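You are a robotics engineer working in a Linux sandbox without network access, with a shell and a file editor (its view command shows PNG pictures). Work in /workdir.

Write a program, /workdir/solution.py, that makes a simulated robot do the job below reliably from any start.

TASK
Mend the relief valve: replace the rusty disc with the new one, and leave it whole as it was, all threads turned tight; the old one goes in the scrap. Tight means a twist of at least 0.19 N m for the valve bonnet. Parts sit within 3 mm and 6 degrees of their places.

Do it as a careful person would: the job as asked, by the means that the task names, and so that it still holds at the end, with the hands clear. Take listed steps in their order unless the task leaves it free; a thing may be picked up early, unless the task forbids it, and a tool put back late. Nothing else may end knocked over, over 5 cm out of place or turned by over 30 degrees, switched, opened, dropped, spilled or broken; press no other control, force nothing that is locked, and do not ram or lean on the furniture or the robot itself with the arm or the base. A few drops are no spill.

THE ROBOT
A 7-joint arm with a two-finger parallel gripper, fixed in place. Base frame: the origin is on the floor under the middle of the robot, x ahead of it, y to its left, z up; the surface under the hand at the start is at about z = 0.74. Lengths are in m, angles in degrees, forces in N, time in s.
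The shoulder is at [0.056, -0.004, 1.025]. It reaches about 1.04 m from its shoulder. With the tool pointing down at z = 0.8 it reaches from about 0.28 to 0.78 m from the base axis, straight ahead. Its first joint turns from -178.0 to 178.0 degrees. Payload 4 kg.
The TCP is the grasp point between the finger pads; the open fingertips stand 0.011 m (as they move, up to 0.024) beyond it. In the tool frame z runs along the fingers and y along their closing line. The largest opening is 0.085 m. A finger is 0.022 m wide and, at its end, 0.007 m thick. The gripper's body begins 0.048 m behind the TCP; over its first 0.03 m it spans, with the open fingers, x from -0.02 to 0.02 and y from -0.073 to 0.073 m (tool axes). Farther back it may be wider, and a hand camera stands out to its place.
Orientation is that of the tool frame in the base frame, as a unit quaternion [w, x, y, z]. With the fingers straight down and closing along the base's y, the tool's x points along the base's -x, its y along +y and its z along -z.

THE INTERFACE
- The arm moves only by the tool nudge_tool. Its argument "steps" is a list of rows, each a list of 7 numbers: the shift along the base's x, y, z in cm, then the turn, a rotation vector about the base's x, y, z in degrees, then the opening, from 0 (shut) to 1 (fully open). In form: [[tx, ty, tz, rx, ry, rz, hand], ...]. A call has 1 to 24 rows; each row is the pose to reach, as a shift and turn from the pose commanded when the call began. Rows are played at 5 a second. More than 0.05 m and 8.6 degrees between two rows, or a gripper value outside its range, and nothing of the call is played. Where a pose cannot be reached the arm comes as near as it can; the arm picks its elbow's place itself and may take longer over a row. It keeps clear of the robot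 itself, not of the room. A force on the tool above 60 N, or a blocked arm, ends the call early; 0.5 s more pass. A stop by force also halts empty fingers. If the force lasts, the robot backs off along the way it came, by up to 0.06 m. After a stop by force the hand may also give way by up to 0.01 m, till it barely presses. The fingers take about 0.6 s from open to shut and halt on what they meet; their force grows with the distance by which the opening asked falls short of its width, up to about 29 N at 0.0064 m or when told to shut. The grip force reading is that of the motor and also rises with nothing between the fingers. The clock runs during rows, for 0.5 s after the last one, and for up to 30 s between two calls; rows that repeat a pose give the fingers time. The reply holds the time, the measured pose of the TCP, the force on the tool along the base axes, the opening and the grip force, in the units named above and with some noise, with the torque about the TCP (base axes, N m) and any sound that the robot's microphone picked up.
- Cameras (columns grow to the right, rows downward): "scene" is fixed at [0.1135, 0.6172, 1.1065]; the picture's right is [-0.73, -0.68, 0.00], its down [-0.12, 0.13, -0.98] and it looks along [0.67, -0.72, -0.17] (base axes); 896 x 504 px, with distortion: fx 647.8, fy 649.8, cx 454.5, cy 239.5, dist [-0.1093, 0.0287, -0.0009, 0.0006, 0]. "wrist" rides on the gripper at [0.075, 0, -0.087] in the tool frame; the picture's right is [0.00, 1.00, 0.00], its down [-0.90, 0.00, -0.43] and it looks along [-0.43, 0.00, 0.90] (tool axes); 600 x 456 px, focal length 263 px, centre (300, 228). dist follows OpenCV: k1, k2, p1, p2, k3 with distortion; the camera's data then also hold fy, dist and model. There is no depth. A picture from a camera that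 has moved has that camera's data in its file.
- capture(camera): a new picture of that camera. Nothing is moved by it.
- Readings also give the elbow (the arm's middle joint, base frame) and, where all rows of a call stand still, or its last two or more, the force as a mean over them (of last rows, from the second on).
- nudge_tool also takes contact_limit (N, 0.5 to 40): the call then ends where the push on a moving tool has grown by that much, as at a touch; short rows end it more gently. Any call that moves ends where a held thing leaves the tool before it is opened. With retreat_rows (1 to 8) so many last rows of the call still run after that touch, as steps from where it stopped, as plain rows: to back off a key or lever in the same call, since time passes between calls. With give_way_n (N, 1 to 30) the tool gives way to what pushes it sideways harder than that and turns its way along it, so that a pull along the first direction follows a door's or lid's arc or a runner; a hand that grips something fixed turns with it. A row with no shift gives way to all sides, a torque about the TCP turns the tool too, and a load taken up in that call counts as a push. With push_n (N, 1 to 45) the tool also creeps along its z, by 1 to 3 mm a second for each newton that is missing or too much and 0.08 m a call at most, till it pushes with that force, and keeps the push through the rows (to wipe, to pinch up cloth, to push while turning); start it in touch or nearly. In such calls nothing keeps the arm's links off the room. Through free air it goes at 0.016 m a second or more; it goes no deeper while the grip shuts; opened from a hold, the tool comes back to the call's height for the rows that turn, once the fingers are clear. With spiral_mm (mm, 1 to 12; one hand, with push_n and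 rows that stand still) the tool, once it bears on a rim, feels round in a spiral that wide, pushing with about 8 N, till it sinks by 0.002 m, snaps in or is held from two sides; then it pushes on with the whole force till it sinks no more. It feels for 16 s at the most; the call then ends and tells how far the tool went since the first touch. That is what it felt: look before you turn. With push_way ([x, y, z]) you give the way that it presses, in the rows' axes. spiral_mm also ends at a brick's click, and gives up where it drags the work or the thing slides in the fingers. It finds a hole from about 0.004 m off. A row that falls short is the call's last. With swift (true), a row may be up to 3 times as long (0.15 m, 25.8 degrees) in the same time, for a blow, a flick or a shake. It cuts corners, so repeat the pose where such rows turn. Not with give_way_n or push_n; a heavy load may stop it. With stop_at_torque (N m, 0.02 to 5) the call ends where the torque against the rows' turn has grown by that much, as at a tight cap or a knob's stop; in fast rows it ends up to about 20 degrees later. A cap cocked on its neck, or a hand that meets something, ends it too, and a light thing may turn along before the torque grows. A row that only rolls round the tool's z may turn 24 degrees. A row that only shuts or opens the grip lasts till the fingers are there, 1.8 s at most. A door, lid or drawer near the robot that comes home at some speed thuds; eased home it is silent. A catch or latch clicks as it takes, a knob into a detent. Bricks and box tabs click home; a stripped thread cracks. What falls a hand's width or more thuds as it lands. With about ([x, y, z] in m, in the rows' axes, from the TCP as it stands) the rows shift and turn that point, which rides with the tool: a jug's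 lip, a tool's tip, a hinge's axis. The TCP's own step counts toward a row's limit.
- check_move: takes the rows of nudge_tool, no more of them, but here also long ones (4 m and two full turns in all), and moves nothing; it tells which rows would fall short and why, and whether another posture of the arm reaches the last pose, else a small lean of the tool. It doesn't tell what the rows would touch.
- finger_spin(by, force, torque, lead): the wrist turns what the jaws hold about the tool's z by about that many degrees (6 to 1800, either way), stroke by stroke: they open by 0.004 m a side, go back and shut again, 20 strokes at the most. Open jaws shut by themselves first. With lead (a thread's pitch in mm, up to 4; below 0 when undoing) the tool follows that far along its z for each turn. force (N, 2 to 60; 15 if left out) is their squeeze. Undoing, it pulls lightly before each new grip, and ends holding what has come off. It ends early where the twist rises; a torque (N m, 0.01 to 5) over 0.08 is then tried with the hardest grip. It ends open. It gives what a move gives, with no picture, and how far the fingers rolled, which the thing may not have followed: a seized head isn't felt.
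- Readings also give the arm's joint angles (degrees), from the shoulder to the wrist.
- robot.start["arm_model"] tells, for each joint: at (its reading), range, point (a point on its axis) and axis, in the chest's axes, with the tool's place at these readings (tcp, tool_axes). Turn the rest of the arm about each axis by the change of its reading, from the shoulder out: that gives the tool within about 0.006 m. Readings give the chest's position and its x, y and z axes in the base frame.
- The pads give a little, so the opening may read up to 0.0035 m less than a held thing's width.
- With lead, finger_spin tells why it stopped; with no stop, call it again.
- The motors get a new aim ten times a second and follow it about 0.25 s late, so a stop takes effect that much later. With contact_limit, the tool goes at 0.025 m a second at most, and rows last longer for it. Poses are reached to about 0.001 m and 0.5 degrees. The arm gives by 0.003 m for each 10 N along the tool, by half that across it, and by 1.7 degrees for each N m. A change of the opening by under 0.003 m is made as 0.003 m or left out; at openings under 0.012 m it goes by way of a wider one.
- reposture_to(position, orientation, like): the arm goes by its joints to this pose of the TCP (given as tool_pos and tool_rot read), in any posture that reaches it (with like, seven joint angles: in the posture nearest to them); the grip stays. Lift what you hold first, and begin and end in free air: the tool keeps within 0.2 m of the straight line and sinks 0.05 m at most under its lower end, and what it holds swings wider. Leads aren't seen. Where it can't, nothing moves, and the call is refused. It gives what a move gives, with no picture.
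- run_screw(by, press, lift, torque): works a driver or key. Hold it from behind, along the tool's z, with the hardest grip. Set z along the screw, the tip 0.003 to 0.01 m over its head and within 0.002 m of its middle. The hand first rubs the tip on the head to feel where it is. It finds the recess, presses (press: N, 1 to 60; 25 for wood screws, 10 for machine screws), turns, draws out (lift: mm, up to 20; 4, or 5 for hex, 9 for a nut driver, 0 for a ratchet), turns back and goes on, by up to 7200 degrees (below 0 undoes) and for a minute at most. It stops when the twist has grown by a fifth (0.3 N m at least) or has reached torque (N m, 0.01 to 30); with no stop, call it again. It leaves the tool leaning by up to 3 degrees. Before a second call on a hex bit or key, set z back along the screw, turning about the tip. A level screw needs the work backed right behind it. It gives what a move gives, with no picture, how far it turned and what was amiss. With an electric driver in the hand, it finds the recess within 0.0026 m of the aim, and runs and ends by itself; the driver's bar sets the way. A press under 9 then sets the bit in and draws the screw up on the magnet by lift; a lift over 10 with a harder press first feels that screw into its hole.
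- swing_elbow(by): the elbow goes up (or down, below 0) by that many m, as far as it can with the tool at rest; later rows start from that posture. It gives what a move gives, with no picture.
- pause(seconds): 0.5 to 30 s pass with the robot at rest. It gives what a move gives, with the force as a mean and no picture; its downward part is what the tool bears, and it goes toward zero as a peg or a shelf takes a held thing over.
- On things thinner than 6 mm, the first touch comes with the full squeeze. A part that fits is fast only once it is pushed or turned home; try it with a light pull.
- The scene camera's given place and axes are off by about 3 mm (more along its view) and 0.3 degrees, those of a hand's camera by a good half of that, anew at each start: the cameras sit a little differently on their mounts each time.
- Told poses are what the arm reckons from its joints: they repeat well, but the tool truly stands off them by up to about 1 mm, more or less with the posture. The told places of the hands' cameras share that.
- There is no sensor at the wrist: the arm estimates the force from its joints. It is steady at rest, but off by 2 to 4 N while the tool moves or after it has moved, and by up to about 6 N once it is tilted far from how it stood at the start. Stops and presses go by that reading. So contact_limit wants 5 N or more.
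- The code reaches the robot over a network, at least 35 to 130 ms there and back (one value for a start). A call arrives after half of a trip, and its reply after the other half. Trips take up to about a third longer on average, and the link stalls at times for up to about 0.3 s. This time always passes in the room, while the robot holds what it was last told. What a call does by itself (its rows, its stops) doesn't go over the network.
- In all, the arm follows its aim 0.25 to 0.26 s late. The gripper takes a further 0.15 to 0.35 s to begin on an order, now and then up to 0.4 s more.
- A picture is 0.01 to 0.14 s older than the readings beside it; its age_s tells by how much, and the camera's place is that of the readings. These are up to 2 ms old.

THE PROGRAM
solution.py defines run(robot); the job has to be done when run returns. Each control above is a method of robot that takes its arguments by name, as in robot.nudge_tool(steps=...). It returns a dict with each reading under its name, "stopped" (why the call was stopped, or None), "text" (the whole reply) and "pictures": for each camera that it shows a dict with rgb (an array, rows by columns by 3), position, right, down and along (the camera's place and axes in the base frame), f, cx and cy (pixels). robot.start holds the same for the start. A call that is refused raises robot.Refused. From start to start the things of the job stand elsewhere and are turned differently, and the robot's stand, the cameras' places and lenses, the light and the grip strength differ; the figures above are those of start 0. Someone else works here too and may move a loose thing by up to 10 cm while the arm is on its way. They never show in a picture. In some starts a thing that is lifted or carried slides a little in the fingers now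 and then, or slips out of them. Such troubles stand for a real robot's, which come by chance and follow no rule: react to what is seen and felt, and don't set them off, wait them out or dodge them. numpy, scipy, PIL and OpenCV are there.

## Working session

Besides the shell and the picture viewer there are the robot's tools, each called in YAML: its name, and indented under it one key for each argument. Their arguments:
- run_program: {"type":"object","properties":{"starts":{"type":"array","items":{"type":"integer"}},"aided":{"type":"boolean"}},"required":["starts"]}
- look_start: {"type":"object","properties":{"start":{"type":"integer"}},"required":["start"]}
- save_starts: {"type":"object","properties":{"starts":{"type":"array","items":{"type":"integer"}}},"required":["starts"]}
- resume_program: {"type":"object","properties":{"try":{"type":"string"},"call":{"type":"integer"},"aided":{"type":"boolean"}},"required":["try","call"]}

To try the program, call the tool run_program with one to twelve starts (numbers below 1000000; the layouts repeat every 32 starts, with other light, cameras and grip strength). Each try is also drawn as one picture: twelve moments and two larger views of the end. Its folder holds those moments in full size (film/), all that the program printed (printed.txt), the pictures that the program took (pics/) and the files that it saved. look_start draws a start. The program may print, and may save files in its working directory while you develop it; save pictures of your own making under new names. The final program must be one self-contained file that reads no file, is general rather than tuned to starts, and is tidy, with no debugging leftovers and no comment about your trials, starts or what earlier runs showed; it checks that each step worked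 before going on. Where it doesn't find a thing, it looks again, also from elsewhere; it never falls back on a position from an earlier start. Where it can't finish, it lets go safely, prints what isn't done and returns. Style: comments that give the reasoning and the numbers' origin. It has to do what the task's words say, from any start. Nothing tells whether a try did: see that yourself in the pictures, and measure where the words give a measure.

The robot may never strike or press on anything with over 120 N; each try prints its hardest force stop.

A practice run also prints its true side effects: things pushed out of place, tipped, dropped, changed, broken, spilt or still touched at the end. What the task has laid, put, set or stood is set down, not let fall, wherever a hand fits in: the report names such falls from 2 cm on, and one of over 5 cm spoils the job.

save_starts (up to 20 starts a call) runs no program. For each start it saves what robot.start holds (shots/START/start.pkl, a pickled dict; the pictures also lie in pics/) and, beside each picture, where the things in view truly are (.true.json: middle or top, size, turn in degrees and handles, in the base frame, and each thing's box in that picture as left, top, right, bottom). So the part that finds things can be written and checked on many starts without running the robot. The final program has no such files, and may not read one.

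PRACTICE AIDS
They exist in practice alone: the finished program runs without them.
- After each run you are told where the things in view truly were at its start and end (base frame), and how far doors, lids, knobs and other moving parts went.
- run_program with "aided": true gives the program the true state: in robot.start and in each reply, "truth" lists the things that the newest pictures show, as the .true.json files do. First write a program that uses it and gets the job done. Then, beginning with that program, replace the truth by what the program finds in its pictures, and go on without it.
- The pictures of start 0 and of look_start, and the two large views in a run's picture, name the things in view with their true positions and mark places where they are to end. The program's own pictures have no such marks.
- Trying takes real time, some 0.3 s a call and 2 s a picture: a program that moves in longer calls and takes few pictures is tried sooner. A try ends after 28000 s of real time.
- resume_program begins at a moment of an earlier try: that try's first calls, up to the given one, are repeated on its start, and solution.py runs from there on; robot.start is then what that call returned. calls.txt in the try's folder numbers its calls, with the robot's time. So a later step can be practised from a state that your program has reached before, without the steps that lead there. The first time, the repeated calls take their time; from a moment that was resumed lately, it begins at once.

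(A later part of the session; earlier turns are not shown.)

View /tmp/a.png

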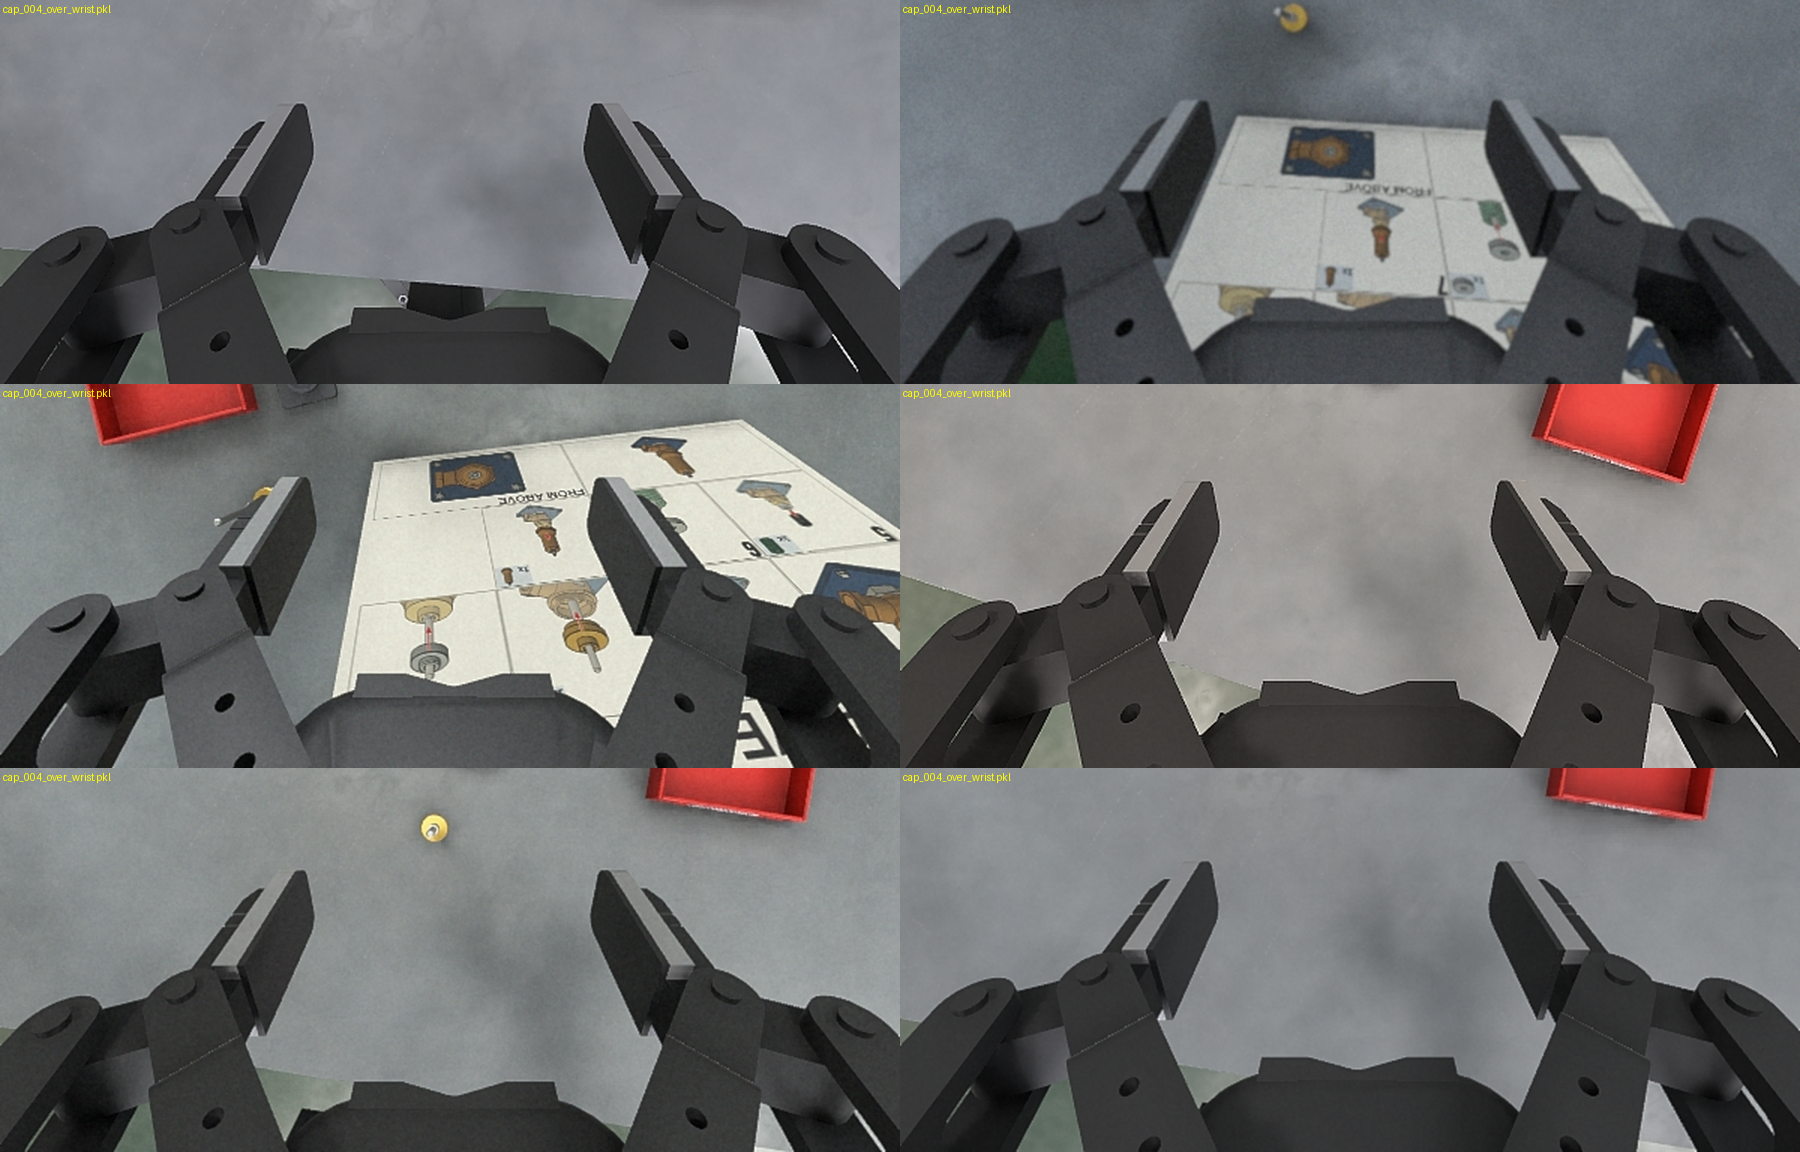

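View /tmp/b.png

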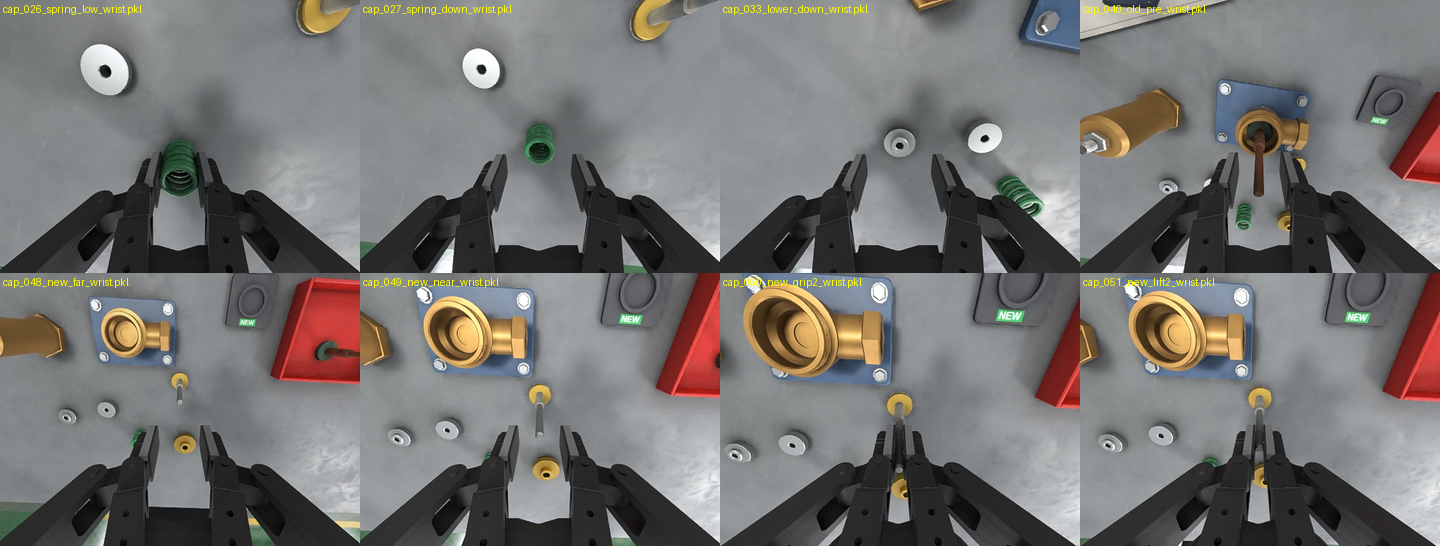

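```bash
cd /workdir; ls; ls dev runs; cat dev/base1.py; cat dev/b1.py
```

```text
dev
pics
runs
shots
solution.py
start0
dev:
b1.py
base1.py
e1.py
e2.py
e3.py
lib0.py
mont.py

runs:
003_start3
004_start3
005_start3
006_start11
006_start3
007_start0
007_start1
007_start19
007_start2
007_start4
007_start9
008_start0
008_start1
008_start10
008_start12
008_start19
008_start2
008_start4
008_start5
008_start6
008_start7
008_start8
008_start9
import numpy as np, json, pickle, time, builtins
_log=open('log.txt','w',buffering=1)
def print(*a): builtins.print(*a,file=_log)
say=builtins.print
class Abort(Exception): pass
from scipy.spatial.transform import Rotation as Rot
def quat2R(q): return Rot.from_quat([q[1],q[2],q[3],q[0]]).as_matrix()
def R2quat(R):
    q=Rot.from_matrix(R).as_quat(); return [float(x) for x in (q[3],q[0],q[1],q[2])]
def ori(yaw,tilt=0):
    a,t=np.radians([yaw,tilt])
    x=np.array([np.cos(a)*np.cos(t),np.sin(a)*np.cos(t),np.sin(t)]); z=np.array([np.cos(a)*np.sin(t),np.sin(a)*np.sin(t),-np.cos(t)])
    return np.column_stack([x,np.cross(z,x),z])
STD=('clock','tool_pos','tool_rot','contact_force','moment','grip_width','grip_force','joint angles','elbow','chest position','chest axes',"joints allow a turn about the tool's z of")
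class Arm:
    def __init__(s,robot):
        s.r=robot; s.last=robot.start; s.sync(); s.g=min(1,s.last['grip_width']/0.085); s.n=0
    def sync(s):
        s.p=np.array(s.last['tool_pos'],float); s.R=quat2R(s.last['tool_rot'])
    @property
    def pos(s): return np.array(s.last['tool_pos'])
    def show(s,tag):
        l=s.last
        print('==',tag,'t',l['clock'],l['tool_pos'],'err',np.round((s.pos-s.p)*1000,1),'F',l['contact_force'],'M',l['moment'],'w',l['grip_width'],'gf',l['grip_force'],'J',[round(j) for j in l['joint angles']], [x for x in l['text'].split('\n') if not x.split(':')[0] in STD])
    def rows(s,rows,**kw):
        s.last=s.r.nudge_tool(steps=[[float(x) for x in r] for r in rows],**kw)
        st=s.last['stopped'] or ''
        if st and 'as much as was asked' not in st and 'torque grew' not in st:
            s.show('ABORT'); say('ABORT',s.last['clock'],s.last['tool_pos'],st[:60],s.n); s.cap('abort'); s.cap('abort','scene'); s.r.pause(seconds=2); s.cap('abort'); raise Abort
        return s.last
    def go(s,p=None,R=None,g=None,step=0.04,astep=8,hold=0,tag='go',**kw):
        p=s.p if p is None else np.array(p,float); R=s.R if R is None else R
        if g is not None: s.g=g
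        while True:
            d=p-s.p; rv=Rot.from_matrix(R@s.R.T).as_rotvec(degrees=True)
            n=max(1,int(np.ceil(max(np.linalg.norm(d)/step,np.linalg.norm(rv)/astep)-1e-9)))
            m=min(n,24-hold)
            rows=[[*(d*100*k/n),*(rv*k/n),s.g] for k in range(1,m+1)]
            if m==n: rows+= [rows[-1]]*hold
            s.rows(rows,**kw)
            if s.last['stopped']:
                if 'on the row' in s.last['stopped'] and np.linalg.norm(d)>0: s.p=s.p+d*((s.pos-s.p)@d)/(d@d)
                else: s.sync()
                break
            s.p=s.p+d*m/n; s.R=Rot.from_rotvec(rv*m/n,degrees=True).as_matrix()@s.R
            if m==n: break
        s.show(tag)
        return s.last
    def roll(s,deg,dz=0,g=None,rate=23,tag='roll',**kw):
        if g is not None: s.g=g
        n=int(np.ceil(abs(deg)/rate))
        s.rows([[0,0,dz*100*k/n,0,0,deg*k/n,s.g] for k in range(1,n+1)],**kw)
        if s.last['stopped']: s.sync()
        else: s.p=s.p+[0,0,dz]; s.R=Rot.from_euler('z',deg,degrees=True).as_matrix()@s.R
        s.show(tag); return s.last
    def yaw(s): return np.degrees(np.arctan2(s.R[1,0],s.R[0,0]))
    def cap(s,name=None,cam='wrist'):
        r=s.r.capture(camera=cam); s.n+=1
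        pickle.dump({k:v for k,v in r.items()},open(f'cap_{s.n:03d}_{name}_{cam}.pkl','wb'))
        if 'truth' in r: print('truth',name,[(t['name'],t.get('centre'),t.get('tilt'),t.get('yaw')) for t in r['truth'] if 'scrap' not in t['name'] and 'leaf' not in t['name']])
        return r
def things(rep,name): return [t for t in rep['truth'] if t['name']==name]
def head(p): return np.degrees(np.arctan2(p[1],p[0]-0.06))
def tilt_for(p,lim=0.71):
    for t in range(0,60,5):
        w=np.array(p)-0.3095*ori(head(p),t)[:,2]
        if np.linalg.norm(w-[0.06,0,1.025])<lim: return t
    return 60
def run(robot):
    try: run2(robot)
    except Abort: pass
def run2(robot):
    a=Arm(robot)
    V=np.array(things(robot.start,'valve bonnet')[0]['centre'][:2]); h=head(V)
    p0=np.array([0.55,V[1]*0.8,1.08])
    a.go([*a.p[:2],1.10])
    a.last=robot.reposture_to(position=list(p0),orientation=R2quat(ori(head(p0))),like=[head(p0),30,0,70,0,80,0]); a.sync(); a.show('rep')
    r=a.cap('over0'); T={t['name']:t for t in robot.start['truth']+r['truth']}
    for dy in (-0.22,0.22):
        a.go(p0+[-0.03,dy,0],ori(head(p0+[0,dy,0]))); r=a.cap('over'); T.update({t['name']:t for t in r['truth']})
    a.go(p0,ori(head(p0),25)); r=a.cap('over'); T.update({t['name']:t for t in r['truth']})
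    N=np.array(T['new disc']['centre'][:2]); S=np.array(T['scrap']['top'][:2]); L=T.get('relief valve leaflet')
    print('T',T)
    # parking
    def card_d(p):
        if L is None: return 1
        c,s=np.cos(np.radians(L['yaw'])),np.sin(np.radians(L['yaw'])); d=p-L['centre'][:2]
        return np.hypot(max(0,abs(d@[c,s])-0.21),max(0,abs(d@[-s,c])-0.1))
    spots={}
    for name in ['bonnet','upper','spring','lower','guide']:
        best=None
        for x in np.arange(0.42,0.76,0.01):
            for y in np.arange(-0.5,0.55,0.01):
                p=np.array([x,y])
                if np.hypot(x-0.06,y)>0.66 or np.linalg.norm(p-V)<0.14 or np.linalg.norm(p-N)<0.13 or np.linalg.norm(p-S)<0.17 or card_d(p)<0.09 or np.linalg.norm(p-(V*0.42+S*0.58))<0.08: continue
                if any(np.linalg.norm(p-q)<(0.14 if k=='bonnet' else 0.08) for k,q in spots.items()): continue
                c=np.linalg.norm(p-V)
                if best is None or c<best[0]: best=(c,p)
        spots[name]=best[1]
    print(spots)
    R0=ori(h)
    a.go([*V,0.95],R0); a.cap('bon')
    a.roll(-150); a.cap('bon'); a.roll(150); a.roll(120); a.cap('bon'); a.roll(-270)
    zg=0.88
    a.go([*V,zg],g=0.66,step=0.02,hold=1); a.cap('bonlow')
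    tot=0
    for k in range(12):
        a.go(g=0,tag='grip')
        a.roll(300,0.00125,tag='undo'); tot+=300
        if tot>=900:
            z0=a.pos[2]; p0=a.p.copy()
            a.go(a.p+[0,0,0.008],step=0.002,hold=1,tag='pull')
            dz=a.pos[2]-z0; a.go(p0,step=0.002,tag='unpull')
            print('PULL',tot,dz)
            if dz>0.005: break
        a.go(g=0.66,tag='open'); a.roll(-300)
    say('TURNED',tot,end='; ')
    a.go(g=0.66,tag='open'); a.roll(-150); a.cap('loose')
    a.go([*V,0.95])
    a.last=robot.reposture_to(position=[*V,0.95],orientation=R2quat(R0),like=[h,50,0,50,0,80,0]); a.sync(); a.show('rep')
    def fine(p):
        a.go(p,hold=1,step=0.02,tag='fine0')
        for k in range(2):
            e=np.array(p)-a.pos
            if np.hypot(*e[:2])<0.0004: break
            a.go(a.p+e*[1,1,0],hold=1,tag='fine')
    tb=tilt_for([*V,0.985]); print('tilt',tb)
    Rb=ori(h,tb)
    def put(xy,z,gopen,name):
        a.go([*xy,a.p[2]],tag='over',step=0.03); a.cap(name+'_carried')
        a.go([*xy,z+0.008],step=0.03); a.cap(name+'_low')
        a.go([*xy,z-0.008],step=0.001,contact_limit=6,tag='touch')
        say('put',name,round(1000*(a.pos[2]-z),1),end='; ')
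        if name in spots: spots[name]=a.pos[:2]-(gp[0]-V)
        a.go(g=gopen,hold=1,tag='open')
        a.go([*xy,a.p[2]+0.04]); a.cap(name+'_down')
        a.go([*xy,0.93])
    r=a.cap('loose'); zb=things(r,'valve bonnet')[0]['foot_top_z'][0]
    a.go([*V,0.888],Rb,astep=4); a.go(g=0,tag='grip'); gp=[a.pos[:2]]; a.cap('bonnet_grip'); ob=0.888-zb
    a.go([*V,0.90],step=0.003); a.go([*V,0.895+ob],step=0.015); a.cap('bonnet_lift')
    put(spots['bonnet'],0.74+ob,0.8,'bonnet')
    P=[('upper',0.897,0.870,'spring plate'),('spring',0.872,0.837,'valve spring'),('lower',0.850,0.828,'spring plate'),('guide',0.842,0.800,'spindle guide')]
    for name,zg,zb,_ in P:
        a.go([*V,0.93],R0,g=0.62)
        a.go([*V,zg+0.01],step=0.02); a.go([*V,zg],step=0.003,contact_limit=8);a.cap(name+'_pre')
        a.go(g=0,tag='grip '+name); gp[0]=a.pos[:2]; a.cap(name+'_grip')
        a.go([*V,zg+0.01],step=0.003)
        a.go([*V,zg+0.895-zb],step=0.012); a.cap(name+'_lift')
        put(spots[name],zg-zb+0.74,0.62,name)
    a.go([*V,0.93],R0,g=0.4); a.go([*V,0.875],step=0.02); a.cap('old_pre'); a.go(g=0,tag='grip old'); a.cap('old_grip')
    a.go([*V,0.885],step=0.003); a.go([*V,0.96],ori(h,0),step=0.015); a.cap('old_lift')
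    r=a.cap('s',cam='scene')
    S2=S-0.02*S/np.linalg.norm(S)
    a.go([*S2,0.93],step=0.03)
    put(S2,0.875-0.784+0.744,0.4,'old')
    a.go([*V,0.90],R0); a.cap('empty')
    def fetch(name,tname,xy,zoff,gopen,R=None):
        for k in range(3):
            tl=tilt_for([*xy,0.74+zoff+0.05]); RR=ori(head(xy),tl) if R is None else R
            a.go([*a.p[:2],0.93]); a.go([*xy,0.93 if tl==0 else 0.90],RR,g=gopen); r=a.cap(name+'_far')
            c=things(r,tname)
            if not c:
                a.go([*xy,0.74+zoff+0.035]); r=a.cap(name+'_near'); break
            c=min(c,key=lambda t:np.linalg.norm(np.array(t['centre'][:2])-xy))
            if 5<c['tilt']<175 or (name=='upper')!=(c['tilt']>90): say('FALLEN',name,c); raise SystemExit
            if np.linalg.norm(np.array(c['centre'][:2])-xy)>0.0015: say('MOVED',name,xy,c); xy=np.array(c['centre'][:2]); continue
            a.go([*xy,0.74+zoff+0.035]); r=a.cap(name+'_near')
            if not things(r,tname): break
            c=min(things(r,tname),key=lambda t:np.linalg.norm(np.array(t['centre'][:2])-xy))
            if np.linalg.norm(np.array(c['centre'][:2])-xy)>0.0015: say('MOVED2',name,xy,c); xy=np.array(c['centre'][:2]); continue
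            break
        fine([*xy,0.74+zoff]); a.go(g=0,tag='grip '+name); a.cap(name+'_grip2')
        off=a.pos-[*xy,0.74]
        if a.last['grip_width']<0.004: say('MISSED',name); raise Abort
        a.go([*xy,0.74+zoff+0.02],step=0.005); a.cap(name+'_lift2')
        return off
    def insert(name,off,zb,gopen,R=None,ztop=0.895):
        a.go([*a.p[:2],min(ztop,0.87)+off[2]] if name!='new' else [*a.p[:2],0.83+off[2]],step=0.03)
        a.go([*(V+0.08*(a.p[:2]-V)/np.linalg.norm(a.p[:2]-V)),ztop+off[2]],R,step=0.03)
        fine([*V,ztop+off[2]]); a.cap(name+'_above')
        a.go([*a.p[:2],ztop-0.02+off[2]],step=0.0015,contact_limit=7,tag='enter'); a.cap(name+'_enter')
        if not a.last['stopped']: a.go([*a.p[:2],zb-0.004+off[2]],step=0.003,contact_limit=7,tag='seat')
        e=round(1000*(a.pos[2]-off[2]-zb),1); say('SEAT',name,e,end='; ')
        if e>4: a.cap('stuck'); a.cap('stuck','scene'); raise Abort
        a.go(g=gopen,hold=1,tag='open'); a.cap(name+'_seated')
        if name!='bonnet': a.go([*V,0.93],step=0.02); a.cap(name+'_in')
    try:
        off=fetch('new','new disc',N,0.088,0.4)
        tl=np.degrees(np.arccos(min(1,-a.R[2,2])))
        insert('new',off,0.784,0.4,ori(h,tl),0.82)
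        for name,zg,zb,tn in P[::-1]:
            off=fetch(name,tn,spots[name],max(zg-zb,0.0245),0.62,R0)
            insert(name,off,zb,0.62)
        off=fetch('bonnet','valve bonnet',spots['bonnet'],ob,0.8,Rb)
        insert('bonnet',off,0.802,0.66)
    except SystemExit: return
    a.go([*V,0.888],R0,astep=4); a.roll(150)
    for k in range(12):
        a.go(g=0,tag='grip')
        if k==0: a.go(a.p-[0,0,0.001],hold=1,tag='press')
        a.roll(-300,-0.00125,tag='do',rate=23 if k<2 else 13,stop_at_torque=0.3)
        st=a.last['stopped']; a.cap('screw')
        a.go(g=0.66,tag='open')
        if st: break
        a.roll(300)
    a.last=robot.finger_spin(by=180,force=30,torque=0.3,lead=1.5); a.sync(); a.show('spin'); a.g=0.75
    a.go([*V,0.95]); a.cap('end')
```

```bash
cd /workdir; cat dev/mont.py; ls runs/008_start0; cat runs/008_start0/log.txt | cut -c1-260 | head -80
```

```text
import sys,pickle
from PIL import Image, ImageDraw
import numpy as np
def load(f):
    if f.endswith('.pkl'):
        d=pickle.load(open(f,'rb')); return Image.fromarray(list(d['pictures'].values())[0]['rgb'])
    return Image.open(f).convert('RGB')
def mont(files,out,cols=3,crop=None,scale=1):
    ims=[load(f) for f in files]
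    if crop: ims=[i.crop(crop) for i in ims]
    ims=[i.resize((int(i.width*scale),int(i.height*scale)),Image.LANCZOS) for i in ims]
    w=max(i.width for i in ims);h=max(i.height for i in ims)
    W=Image.new('RGB',(w*cols,h*((len(ims)+cols-1)//cols)))
    for k,(i,f) in enumerate(zip(ims,files)):
        ImageDraw.Draw(i).text((3,3),f.split('/')[-1],fill=(255,255,0))
        W.paste(i,((k%cols)*w,(k//cols)*h))
    W.save(out)
if __name__=='__main__':
    cols=int(sys.argv[2]); scale=float(sys.argv[3]); crop=eval(sys.argv[4])
    mont(sys.argv[5:],sys.argv[1],cols,crop,scale)
calls.txt
cap_001_over0_wrist.pkl
cap_002_over_wrist.pkl
cap_003_over_wrist.pkl
cap_004_over_wrist.pkl
cap_005_bon_wrist.pkl
cap_006_bon_wrist.pkl
cap_007_bon_wrist.pkl
cap_008_bonlow_wrist.pkl
cap_009_loose_wrist.pkl
cap_010_loose_wrist.pkl
cap_011_bonnet_grip_wrist.pkl
cap_012_bonnet_lift_wrist.pkl
cap_013_bonnet_carried_wrist.pkl
cap_014_bonnet_low_wrist.pkl
cap_015_bonnet_down_wrist.pkl
cap_016_upper_pre_wrist.pkl
cap_017_upper_grip_wrist.pkl
cap_018_upper_lift_wrist.pkl
cap_019_upper_carried_wrist.pkl
cap_020_upper_low_wrist.pkl
cap_021_upper_down_wrist.pkl
cap_022_spring_pre_wrist.pkl
cap_023_spring_grip_wrist.pkl
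cap_024_spring_lift_wrist.pkl
cap_025_spring_carried_wrist.pkl
cap_026_spring_low_wrist.pkl
cap_027_spring_down_wrist.pkl
cap_028_lower_pre_wrist.pkl
cap_029_lower_grip_wrist.pkl
cap_030_lower_lift_wrist.pkl
cap_031_lower_carried_wrist.pkl
cap_032_lower_low_wrist.pkl
cap_033_lower_down_wrist.pkl
cap_034_guide_pre_wrist.pkl
cap_035_guide_grip_wrist.pkl
cap_036_guide_lift_wrist.pkl
cap_037_guide_carried_wrist.pkl
cap_038_guide_low_wrist.pkl
cap_039_guide_down_wrist.pkl
cap_040_old_pre_wrist.pkl
cap_041_old_grip_wrist.pkl
cap_042_old_lift_wrist.pkl
cap_043_s_scene.pkl
cap_044_old_carried_wrist.pkl
cap_045_old_low_wrist.pkl
cap_046_old_down_wrist.pkl
cap_047_empty_wrist.pkl
cap_048_new_far_wrist.pkl
cap_049_new_near_wrist.pkl
cap_050_new_grip2_wrist.pkl
cap_051_new_lift2_wrist.pkl
cap_052_new_above_wrist.pkl
cap_053_new_enter_wrist.pkl
cap_054_new_seated_wrist.pkl
cap_055_new_in_wrist.pkl
cap_056_guide_far_wrist.pkl
cap_057_guide_near_wrist.pkl
cap_058_guide_grip2_wrist.pkl
cap_059_guide_lift2_wrist.pkl
cap_060_guide_above_wrist.pkl
cap_061_guide_enter_wrist.pkl
cap_062_stuck_wrist.pkl
cap_063_stuck_scene.pkl
film
film.png
log.txt
pics
printed.txt
solution.py
== go t 0.8 [0.343, -0.2851, 1.0999] err [-0.2  0.1 -0.1] F [0.6, 0.4, 0.1] M [-0.07, 0.07, -0.01] w 0.0851 gf 0.1 J [-43, 12, 3, 83, -1, 85, -134] []
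== rep t 8.5 [0.5501, 0.0403, 1.0802] err [0. 0. 0.] F [1.3, -0.9, -0.8] M [0.37, 0.07, 0.05] w 0.0851 gf 0.0 J [4, 25, -1, 68, 0, 87, 0] []
truth over0 [('new disc', [0.705, 0.163, 0.792], 0, 19.0), ('valve bonnet', [0.73, 0.05, 0.858], 0, -90.0)]
== go t 11.2 [0.5204, -0.1794, 1.0799] err [ 0.4  0.6 -0.1] F [0.1, 0.8, 0.2] M [-0.1, -0.05, -0.03] w 0.0851 gf 0.1 J [-17, 25, 8, 68, -4, 87, 5] []
truth over [('new disc', [0.705, 0.163, 0.792], 0, 19.0), ('valve bonnet', [0.73, 0.05, 0.858], 0, -90.0)]
== go t 15.0 [0.5209, 0.2587, 1.0801] err [ 0.9 -1.3  0.1] F [1.5, -0.1, 0.1] M [0.02, 0.15, -0.07] w 0.0851 gf 0.0 J [24, 31, -10, 59, 5, 90, -4] []
truth over [('new disc', [0.705, 0.163, 0.792], 0, 19.0), ('valve bonnet', [0.73, 0.05, 0.858], 0, -90.0)]
== go t 17.0 [0.5499, 0.0386, 1.0805] err [-0.1 -1.4  0.5] F [-0.2, -0.8, 0.5] M [0.19, 0.06, 0.0] w 0.0851 gf 0.0 J [3, 8, -1, 97, 0, 50, 1] []
truth over [('new disc', [0.705, 0.163, 0.792], 0, 19.0), ('valve bonnet', [0.73, 0.05, 0.858], 0, -90.0)]
T {'new disc': {'name': 'new disc', 'centre': [0.705, 0.163, 0.792], 'size': [0.029, 0.029, 0.103], 'yaw': 19.0, 'tilt': 0, 'foot_top_z': [0.74, 0.843]}, 'valve bonnet': {'name': 'valve bonnet', 'centre': [0.73, 0.05, 0.858], 'size': [0.054, 0.062, 0.119], 'ya
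{'bonnet': array([0.59, 0.04]), 'upper': array([ 0.67, -0.08]), 'spring': array([ 0.59, -0.1 ]), 'lower': array([0.57, 0.18]), 'guide': array([0.63, 0.27])}
== go t 19.5 [0.7307, 0.0487, 0.9511] err [ 0.7 -1.3  1.1] F [0.6, -0.9, 0.4] M [0.16, 0.02, -0.06] w 0.0851 gf 0.0 J [4, 58, 1, 29, -1, 93, 1] []
truth bon [('new disc', [0.705, 0.163, 0.792], 0, 19.0), ('valve bonnet', [0.73, 0.05, 0.858], 0, -90.0)]
== roll t 23.6 [0.7292, 0.0491, 0.9493] err [-0.8 -0.9 -0.7] F [0.5, 0.0, -0.6] M [0.14, -0.03, -0.08] w 0.0851 gf 0.0 J [12, 60, 37, 30, -32, 96, -140] []
truth bon [('new disc', [0.705, 0.163, 0.792], 0, 19.0), ('valve bonnet', [0.73, 0.05, 0.858], 0, -90.0)]
== roll t 26.9 [0.7297, 0.0496, 0.9496] err [-0.3 -0.4 -0.4] F [0.9, -1.3, 0.0] M [0.34, 0.03, 0.0] w 0.0851 gf 0.1 J [-3, 61, -33, 29, 29, 94, -8] []
== roll t 29.6 [0.7296, 0.0495, 0.9497] err [-0.4 -0.5 -0.3] F [0.3, -0.9, 0.2] M [0.25, -0.14, -0.05] w 0.0851 gf 0.1 J [-6, 63, -50, 29, 44, 97, 108] []
truth bon [('new disc', [0.705, 0.163, 0.792], 0, 19.0), ('valve bonnet', [0.73, 0.05, 0.858], 0, -90.0)]
== roll t 35.0 [0.7301, 0.0491, 0.9495] err [ 0.1 -0.9 -0.5] F [1.3, 0.2, -0.2] M [-0.02, 0.19, -0.12] w 0.0851 gf 0.1 J [13, 60, 39, 30, -33, 96, -140] []
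== go t 36.7 [0.7298, 0.0495, 0.88] err [-0.2 -0.5  0. ] F [1.5, -1.2, -0.7] M [0.32, 0.18, -0.22] w 0.0564 gf 0.0 J [15, 62, 38, 40, -33, 85, -137] []
truth bonlow [('new disc', [0.705, 0.163, 0.792], 0, 19.0), ('valve bonnet', [0.73, 0.05, 0.858], 0, -90.0)]
== grip t 38.8 [0.7295, 0.0498, 0.8801] err [-0.5 -0.2  0.1] F [-1.0, 0.0, -0.3] M [0.28, 0.12, -0.23] w 0.0428 gf 28.9 J [15, 62, 38, 40, -33, 85, -137] ['mean force: [-0.23, -0.4, -0.45]']
== undo t 44.4 [0.7301, 0.05, 0.8813] err [0.1 0.  0. ] F [-0.7, -0.4, -0.3] M [0.18, 0.02, 0.0] w 0.042 gf 26.5 J [-10, 68, -58, 38, 52, 90, 132] []
== open t 45.6 [0.7304, 0.0496, 0.8814] err [ 0.4 -0.4  0.1] F [0.1, -1.3, -0.3] M [0.13, 0.04, -0.02] w 0.056 gf 0.1 J [-10, 68, -58, 38, 52, 90, 132] ['mean force: [-0.16, -1.13, -0.4]']
== roll t 51.1 [0.7301, 0.0496, 0.881] err [ 0.1 -0.4 -0.2] F [0.3, -0.3, -0.2] M [0.14, -0.02, 0.04] w 0.056 gf 0.1 J [19, 65, 55, 41, -48, 89, -132] []
== grip t 52.8 [0.7297, 0.0501, 0.8808] err [-0.3  0.1 -0.4] F [-2.2, 0.7, -0.2] M [0.16, -0.05, 0.02] w 0.0428 gf 29.4 J [19, 65, 55, 41, -48, 90, -132] ['mean force: [-1.28, 0.48, -0.24]']
== undo t 58.2 [0.7298, 0.0503, 0.8822] err [-0.2  0.3 -0.3] F [-1.7, 1.5, -0.5] M [0.34, 0.08, -0.33] w 0.0428 gf 29.0 J [-10, 68, -58, 38, 51, 90, 133] []
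== open t 59.4 [0.7299, 0.0492, 0.8827] err [-0.1 -0.8  0.2] F [0.7, -0.7, -0.7] M [0.16, -0.04, -0.08] w 0.0564 gf 0.1 J [-10, 68, -58, 38, 51, 90, 133] ['mean force: [-0.17, -0.22, -0.33]']
== roll t 64.9 [0.7298, 0.0496, 0.8816] err [-0.2 -0.4 -0.9] F [0.6, -1.0, -0.7] M [0.28, 0.02, 0.01] w 0.0564 gf 0.1 J [19, 65, 55, 41, -48, 89, -132] []
== grip t 66.7 [0.7301, 0.05, 0.8824] err [ 0.1  0.  -0.1] F [-0.3, -0.3, -0.6] M [0.18, -0.11, -0.04] w 0.0428 gf 28.8 J [19, 65, 55, 40, -48, 90, -132] ['mean force: [-0.5, -0.56, -0.36]']
== undo t 72.1 [0.73, 0.0502, 0.8837] err [ 0.   0.2 -0. ] F [-1.0, 1.1, -0.9] M [-0.05, 0.22, -0.06] w 0.0428 gf 28.3 J [-9, 68, -57, 38, 51, 90, 133] []
== pull t 73.7 [0.73, 0.0502, 0.8838] err [ 0.   0.2 -7.9] F [3.0, 0.7, -13.8] M [0.13, 0.1, -0.04] w 0.0428 gf 28.5 J [-9, 68, -57, 37, 50, 90, 133] []
== unpull t 75.3 [0.73, 0.0502, 0.8838] err [0.  0.2 0.1] F [-2.1, 0.7, -5.6] M [0.1, 0.27, -0.06] w 0.0428 gf 28.7 J [-9, 68, -57, 37, 50, 90, 133] []
PULL 900 9.999999999998899e-05
== open t 77.0 [0.7302, 0.0502, 0.8841] err [0.2 0.2 0.4] F [1.7, -0.2, -0.1] M [-0.09, 0.11, 0.02] w 0.0564 gf 0.0 J [-9, 68, -57, 37, 50, 90, 133] ['mean force: [0.96, -0.26, -1.41]']
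== roll t 82.6 [0.7297, 0.0491, 0.8833] err [-0.3 -0.9 -0.4] F [1.1, -0.1, 0.5] M [-0.06, 0.18, 0.07] w 0.0564 gf 0.1 J [19, 65, 55, 41, -48, 90, -132] []
== grip t 84.3 [0.7297, 0.0498, 0.8834] err [-0.3 -0.2 -0.3] F [0.4, 0.7, 0.3] M [-0.06, 0.21, 0.02] w 0.042 gf 29.0 J [19, 65, 55, 40, -48, 90, -132] ['mean force: [-0.04, 0.44, 0.56]']
== undo t 89.8 [0.7297, 0.0498, 0.8844] err [-0.3 -0.2 -0.6] F [-0.1, -0.7, 0.3] M [0.07, 0.09, -0.07] w 0.042 gf 28.7 J [-9, 67, -55, 38, 48, 89, 133] []
== pull t 91.5 [0.7297, 0.0493, 0.8929] err [-0.3 -0.7 -0.1] F [1.0, -0.6, -3.8] M [0.07, 0.08, -0.08] w 0.042 gf 28.9 J [-9, 66, -55, 38, 48, 90, 134] []
== unpull t 92.9 [0.7296, 0.0503, 0.8845] err [-0.4  0.3 -0.5] F [0.8, 0.7, -3.5] M [0.03, -0.05, 0.07] w 0.042 gf 28.4 J [-9, 67, -54, 38, 48, 89, 133] []
PULL 1200 0.008500000000000063
== open t 94.1 [0.7305, 0.0494, 0.885] err [ 0.5 -0.6  0. ] F [0.7, -0.9, -0.2] M [0.04, -0.05, -0.15] w 0.056 gf 0.0 J [-9, 67, -54, 38, 48, 89, 134] ['mean force: [-0.09, -0.25, -1.07]']
== roll t 96.9 [0.73, 0.0498, 0.8849] err [ 0.  -0.2 -0.1] F [0.6, -0.3, 0.3] M [0.03, 0.05, -0.24] w 0.056 gf 0.0 J [19, 64, 54, 41, -46, 89, 17] []
truth loose [('new disc', [0.705, 0.163, 0.792], 0, 19.0), ('valve bonnet', [0.73, 0.05, 0.862], 0, 20.0)]
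== go t 98.0 [0.7299, 0.0493, 0.95] err [-0.1 -0.7  0. ] F [0.7, -0.7, -0.4] M [0.08, 0.0, -0.14] w 0.056 gf 0.1 J [16, 61, 53, 32, -45, 97, 14] []
== rep t 100.5 [0.7303, 0.0493, 0.9501] err [0. 0. 0.] F [0.4, -1.3, -0.7] M [0.15, -0.06, 0.03] w 0.056 gf 0.1 J [8, 58, 18, 30, -16, 93, 5] []
tilt 5
truth loose [('new disc', [0.705, 0.163, 0.792], 0, 19.0), ('valve bonnet', [0.73, 0.05, 0.862], 0, 20.0)]
== go t 102.0 [0.7292, 0.0507, 0.8873] err [-0.8  0.7 -0.7] F [0.7, -0.5, 0.2] M [0.1, 0.17, -0.19] w 0.056 gf 0.1 J [11, 54, 18, 51, -15, 72, 8] []
== grip t 103.7 [0.7303, 0.0501, 0.8886] err [0.3 0.1 0.6] F [3.1, -1.0, 1.8] M [-0.14, 0.15, -0.21] w 0.0428 gf 29.0 J [11, 54, 18, 51, -15, 72, 8] ['mean force: [2.0, -0.58, 1.27]']
truth bonnet_grip [('new disc', [0.705, 0.163, 0.792], 0, 19.0), ('valve bonnet', [0.73, 0.05, 0.862], 0, 20.0)]
== go t 105.5 [0.7295, 0.051, 0.8995] err [-0.5  1.  -0.5] F [0.4, 0.2, -4.0] M [0.01, 0.03, -0.2] w 0.0428 gf 29.5 J [11, 54, 18, 50, -15, 73, 8] []
== go t 107.3 [0.7298, 0.0503, 0.9795] err [-0.2  0.3 -0.5] F [1.2, -1.0, -4.1] M [0.23, 0.07, -0.11] w 0.0428 gf 28.7 J [10, 52, 18, 39, -14, 86, 6] []
truth bonnet_lift [('new disc', [0.705, 0.163, 0.792], 0, 19.0), ('spindle guide', [0.73, 0.05, 0.813], 0, -90.0), ('spring plate', [0.73, 0.05, 0.835], 0, -90.0), ('valve bonnet', [0.73, 0.05, 0.953], 1, 20.0)]
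== over t 109.1 [0.5889, 0.0408, 0.9801] err [-1.1  0.8  0.1] F [0.8, -0.4, -2.4] M [0.16, 0.16, -0.13] w 0.0428 gf 28.8 J [15, 30, 18, 81, -10, 66, 8] []
truth bonnet_carried [('new disc', [0.705, 0.163, 0.792], 0, 19.0), ('spindle guide', [0.73, 0.05, 0.813], 0, -90.0), ('spring plate', [0.73, 0.05, 0.835], 0, -90.0), ('valve spring', [0.73, 0.05, 0.856], 0, -90.0), ('spring plate', [0.73, 0.05, 0.877], 180, -
== go t 110.9 [0.5899, 0.0404, 0.8328] err [-0.1  0.4 -0.2] F [-0.1, -1.3, -3.9] M [0.22, -0.04, -0.07] w 0.0428 gf 28.8 J [14, 40, 16, 92, -15, 44, 12] []
truth bonnet_low [('new disc', [0.705, 0.163, 0.792], 0, 19.0), ('valve bonnet', [0.59, 0.04, 0.806], 1, 20.0)]
== touch t 114.0 [0.5904, 0.0406, 0.8258] err [0.4 0.6 0. ] F [0.0, -0.9, -2.5] M [0.12, -0.11, 0.01] w 0.0428 gf 28.3 J [14, 41, 15, 93, -15, 44, 12] ["stopped in row 11: the force on the tool changed by as much as was asked; the commanded pose now lies on th
== open t 115.4 [0.5904, 0.0406, 0.8258] err [0.4 0.6 0. ] F [-0.3, -0.9, -0.2] M [0.09, -0.09, -0.01] w 0.0684 gf 0.0 J [14, 41, 15, 93, -15, 44, 12] ['mean force: [-0.36, -0.94, -0.73]']
== go t 116.2 [0.5898, 0.041, 0.8663] err [-0.2  1.   0.5] F [1.1, -0.4, 0.9] M [0.14, 0.03, -0.01] w 0.0684 gf 0.1 J [14, 37, 16, 91, -13, 49, 11] []
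truth bonnet_down [('new disc', [0.705, 0.163, 0.792], 0, 19.0), ('spindle guide', [0.73, 0.05, 0.813], 0, -90.0), ('valve bonnet', [0.59, 0.04, 0.8], 0, 20.0)]
== go t 117.4 [0.5892, 0.04, 0.9301] err [-0.8 -0.   0.1] F [0.9, -0.5, 0.0] M [0.28, 0.16, -0.15] w 0.0684 gf 0.2 J [15, 32, 17, 86, -11, 58, 9] []
== go t 119.0 [0.7294, 0.0502, 0.9296] err [-0.6  0.2 -0.4] F [-0.6, 0.1, -0.6] M [-0.05, -0.16, -0.1] w 0.0524 gf 0.0 J [8, 58, 16, 34, -13, 89, 5] []
== go t 120.0 [0.7297, 0.0504, 0.9068] err [-0.3  0.4 -0.2] F [-0.3, -1.0, -0.1] M [0.15, -0.07, -0.03] w 0.0524 gf 0.1 J [9, 58, 16, 38, -13, 85, 5] []
== go t 121.4 [0.7297, 0.0502, 0.8966] err [-0.3  0.2 -0.4] F [-0.4, -0.1, 0.0] M [0.05, 0.09, -0.05] w 0.0524 gf 0.1 J [9, 58, 16, 39, -13, 83, 5] []
truth upper_pre [('new disc', [0.705, 0.163, 0.792], 0, 19.0), ('spindle guide', [0.73, 0.05, 0.813], 0, -90.0), ('spring plate', [0.73, 0.05, 0.835], 0, -90.0), ('valve spring', [0.73, 0.05, 0.856], 0, -90.0), ('spring plate', [0.73, 0.05, 0.877], 180, -90.0)
== grip upper t 123.5 [0.7297, 0.0501, 0.8972] err [-0.3  0.1  0.2] F [-0.5, -0.2, 0.0] M [0.07, 0.1, -0.07] w 0.0312 gf 29.3 J [9, 58, 16, 39, -13, 83, 5] ['mean force: [-0.36, -0.17, -0.11]']
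truth upper_grip [('new disc', [0.705, 0.163, 0.792], 0, 19.0), ('spindle guide', [0.73, 0.05, 0.813], 0, -90.0), ('spring plate', [0.73, 0.05, 0.835], 0, -90.0), ('valve spring', [0.73, 0.05, 0.856], 0, -90.0), ('spring plate', [0.73, 0.05, 0.877], 180, -90.0
== go t 125.1 [0.73, 0.0501, 0.9073] err [0.  0.1 0.3] F [0.7, -0.4, -0.5] M [0.03, 0.32, -0.21] w 0.0312 gf 28.6 J [9, 58, 16, 38, -13, 85, 5] []
== go t 126.2 [0.7298, 0.0502, 0.9218] err [-0.2  0.2 -0.2] F [-0.3, -0.4, -1.2] M [0.17, 0.09, -0.2] w 0.0312 gf 28.8 J [9, 58, 16, 36, -13, 87, 5] []
truth upper_lift [('new disc', [0.705, 0.163, 0.792], 0, 19.0), ('spindle guide', [0.73, 0.05, 0.813], 0, -90.0), ('spring plate', [0.73, 0.05, 0.835], 0, -90.0), ('valve spring', [0.73, 0.05, 0.856], 0, -90.0), ('spring plate', [0.73, 0.05, 0.902], 180, -90.0
== over t 127.9 [0.6699, -0.0789, 0.922] err [-0.1  1.1  0. ] F [1.2, -0.5, -1.4] M [0.17, 0.17, 0.11] w 0.0312 gf 28.4 J [0, 48, 17, 58, -13, 76, 19] []
truth upper_carried [('new disc', [0.705, 0.163, 0.792], 0, 19.0), ('spindle guide', [0.73, 0.05, 0.813], 0, -90.0), ('spring plate', [0.73, 0.05, 0.835], 0, -90.0), ('valve spring', [0.73, 0.05, 0.856], 0, -90.0), ('spring plate', [0.67, -0.08, 0.902], 180, -
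== go t 129.8 [0.6706, -0.0794, 0.7755] err [0.6 0.6 0.5] F [0.7, 0.6, 0.6] M [-0.17, 0.06, -0.13] w 0.0312 gf 28.7 J [-1, 57, 14, 67, -14, 57, 21] []
truth upper_low [('new disc', [0.705, 0.163, 0.792], 0, 19.0), ('spring plate', [0.671, -0.08, 0.755], 180, -90.0), ('valve bonnet', [0.59, 0.04, 0.8], 0, 20.0)]
== touch t 133.0 [0.6694, -0.0798, 0.7673] err [-0.6  0.2  0. ] F [0.9, 0.0, 1.2] M [-0.05, 0.05, 0.03] w 0.0312 gf 29.0 J [-1, 57, 14, 68, -14, 56, 21] ["stopped in row 12: the force on the tool changed by as much as was asked; the commanded pose now lies on 
== open t 134.5 [0.6694, -0.0799, 0.7673] err [-0.6  0.1  0. ] F [1.2, -0.1, 0.8] M [-0.05, 0.05, 0.03] w 0.0524 gf 0.1 J [-1, 57, 14, 68, -14, 56, 21] ['mean force: [1.13, -0.08, 0.86]']
== go t 135.3 [0.6693, -0.0794, 0.8064] err [-0.7  0.6 -0.9] F [0.5, -1.1, -0.2] M [0.25, 0.09, 0.08] w 0.0524 gf 0.0 J [-1, 54, 15, 66, -14, 61, 20] []
truth upper_down [('new disc', [0.705, 0.163, 0.792], 0, 19.0), ('spring plate', [0.67, -0.08, 0.747], 180, -90.0), ('valve bonnet', [0.59, 0.04, 0.8], 0, 20.0)]
```

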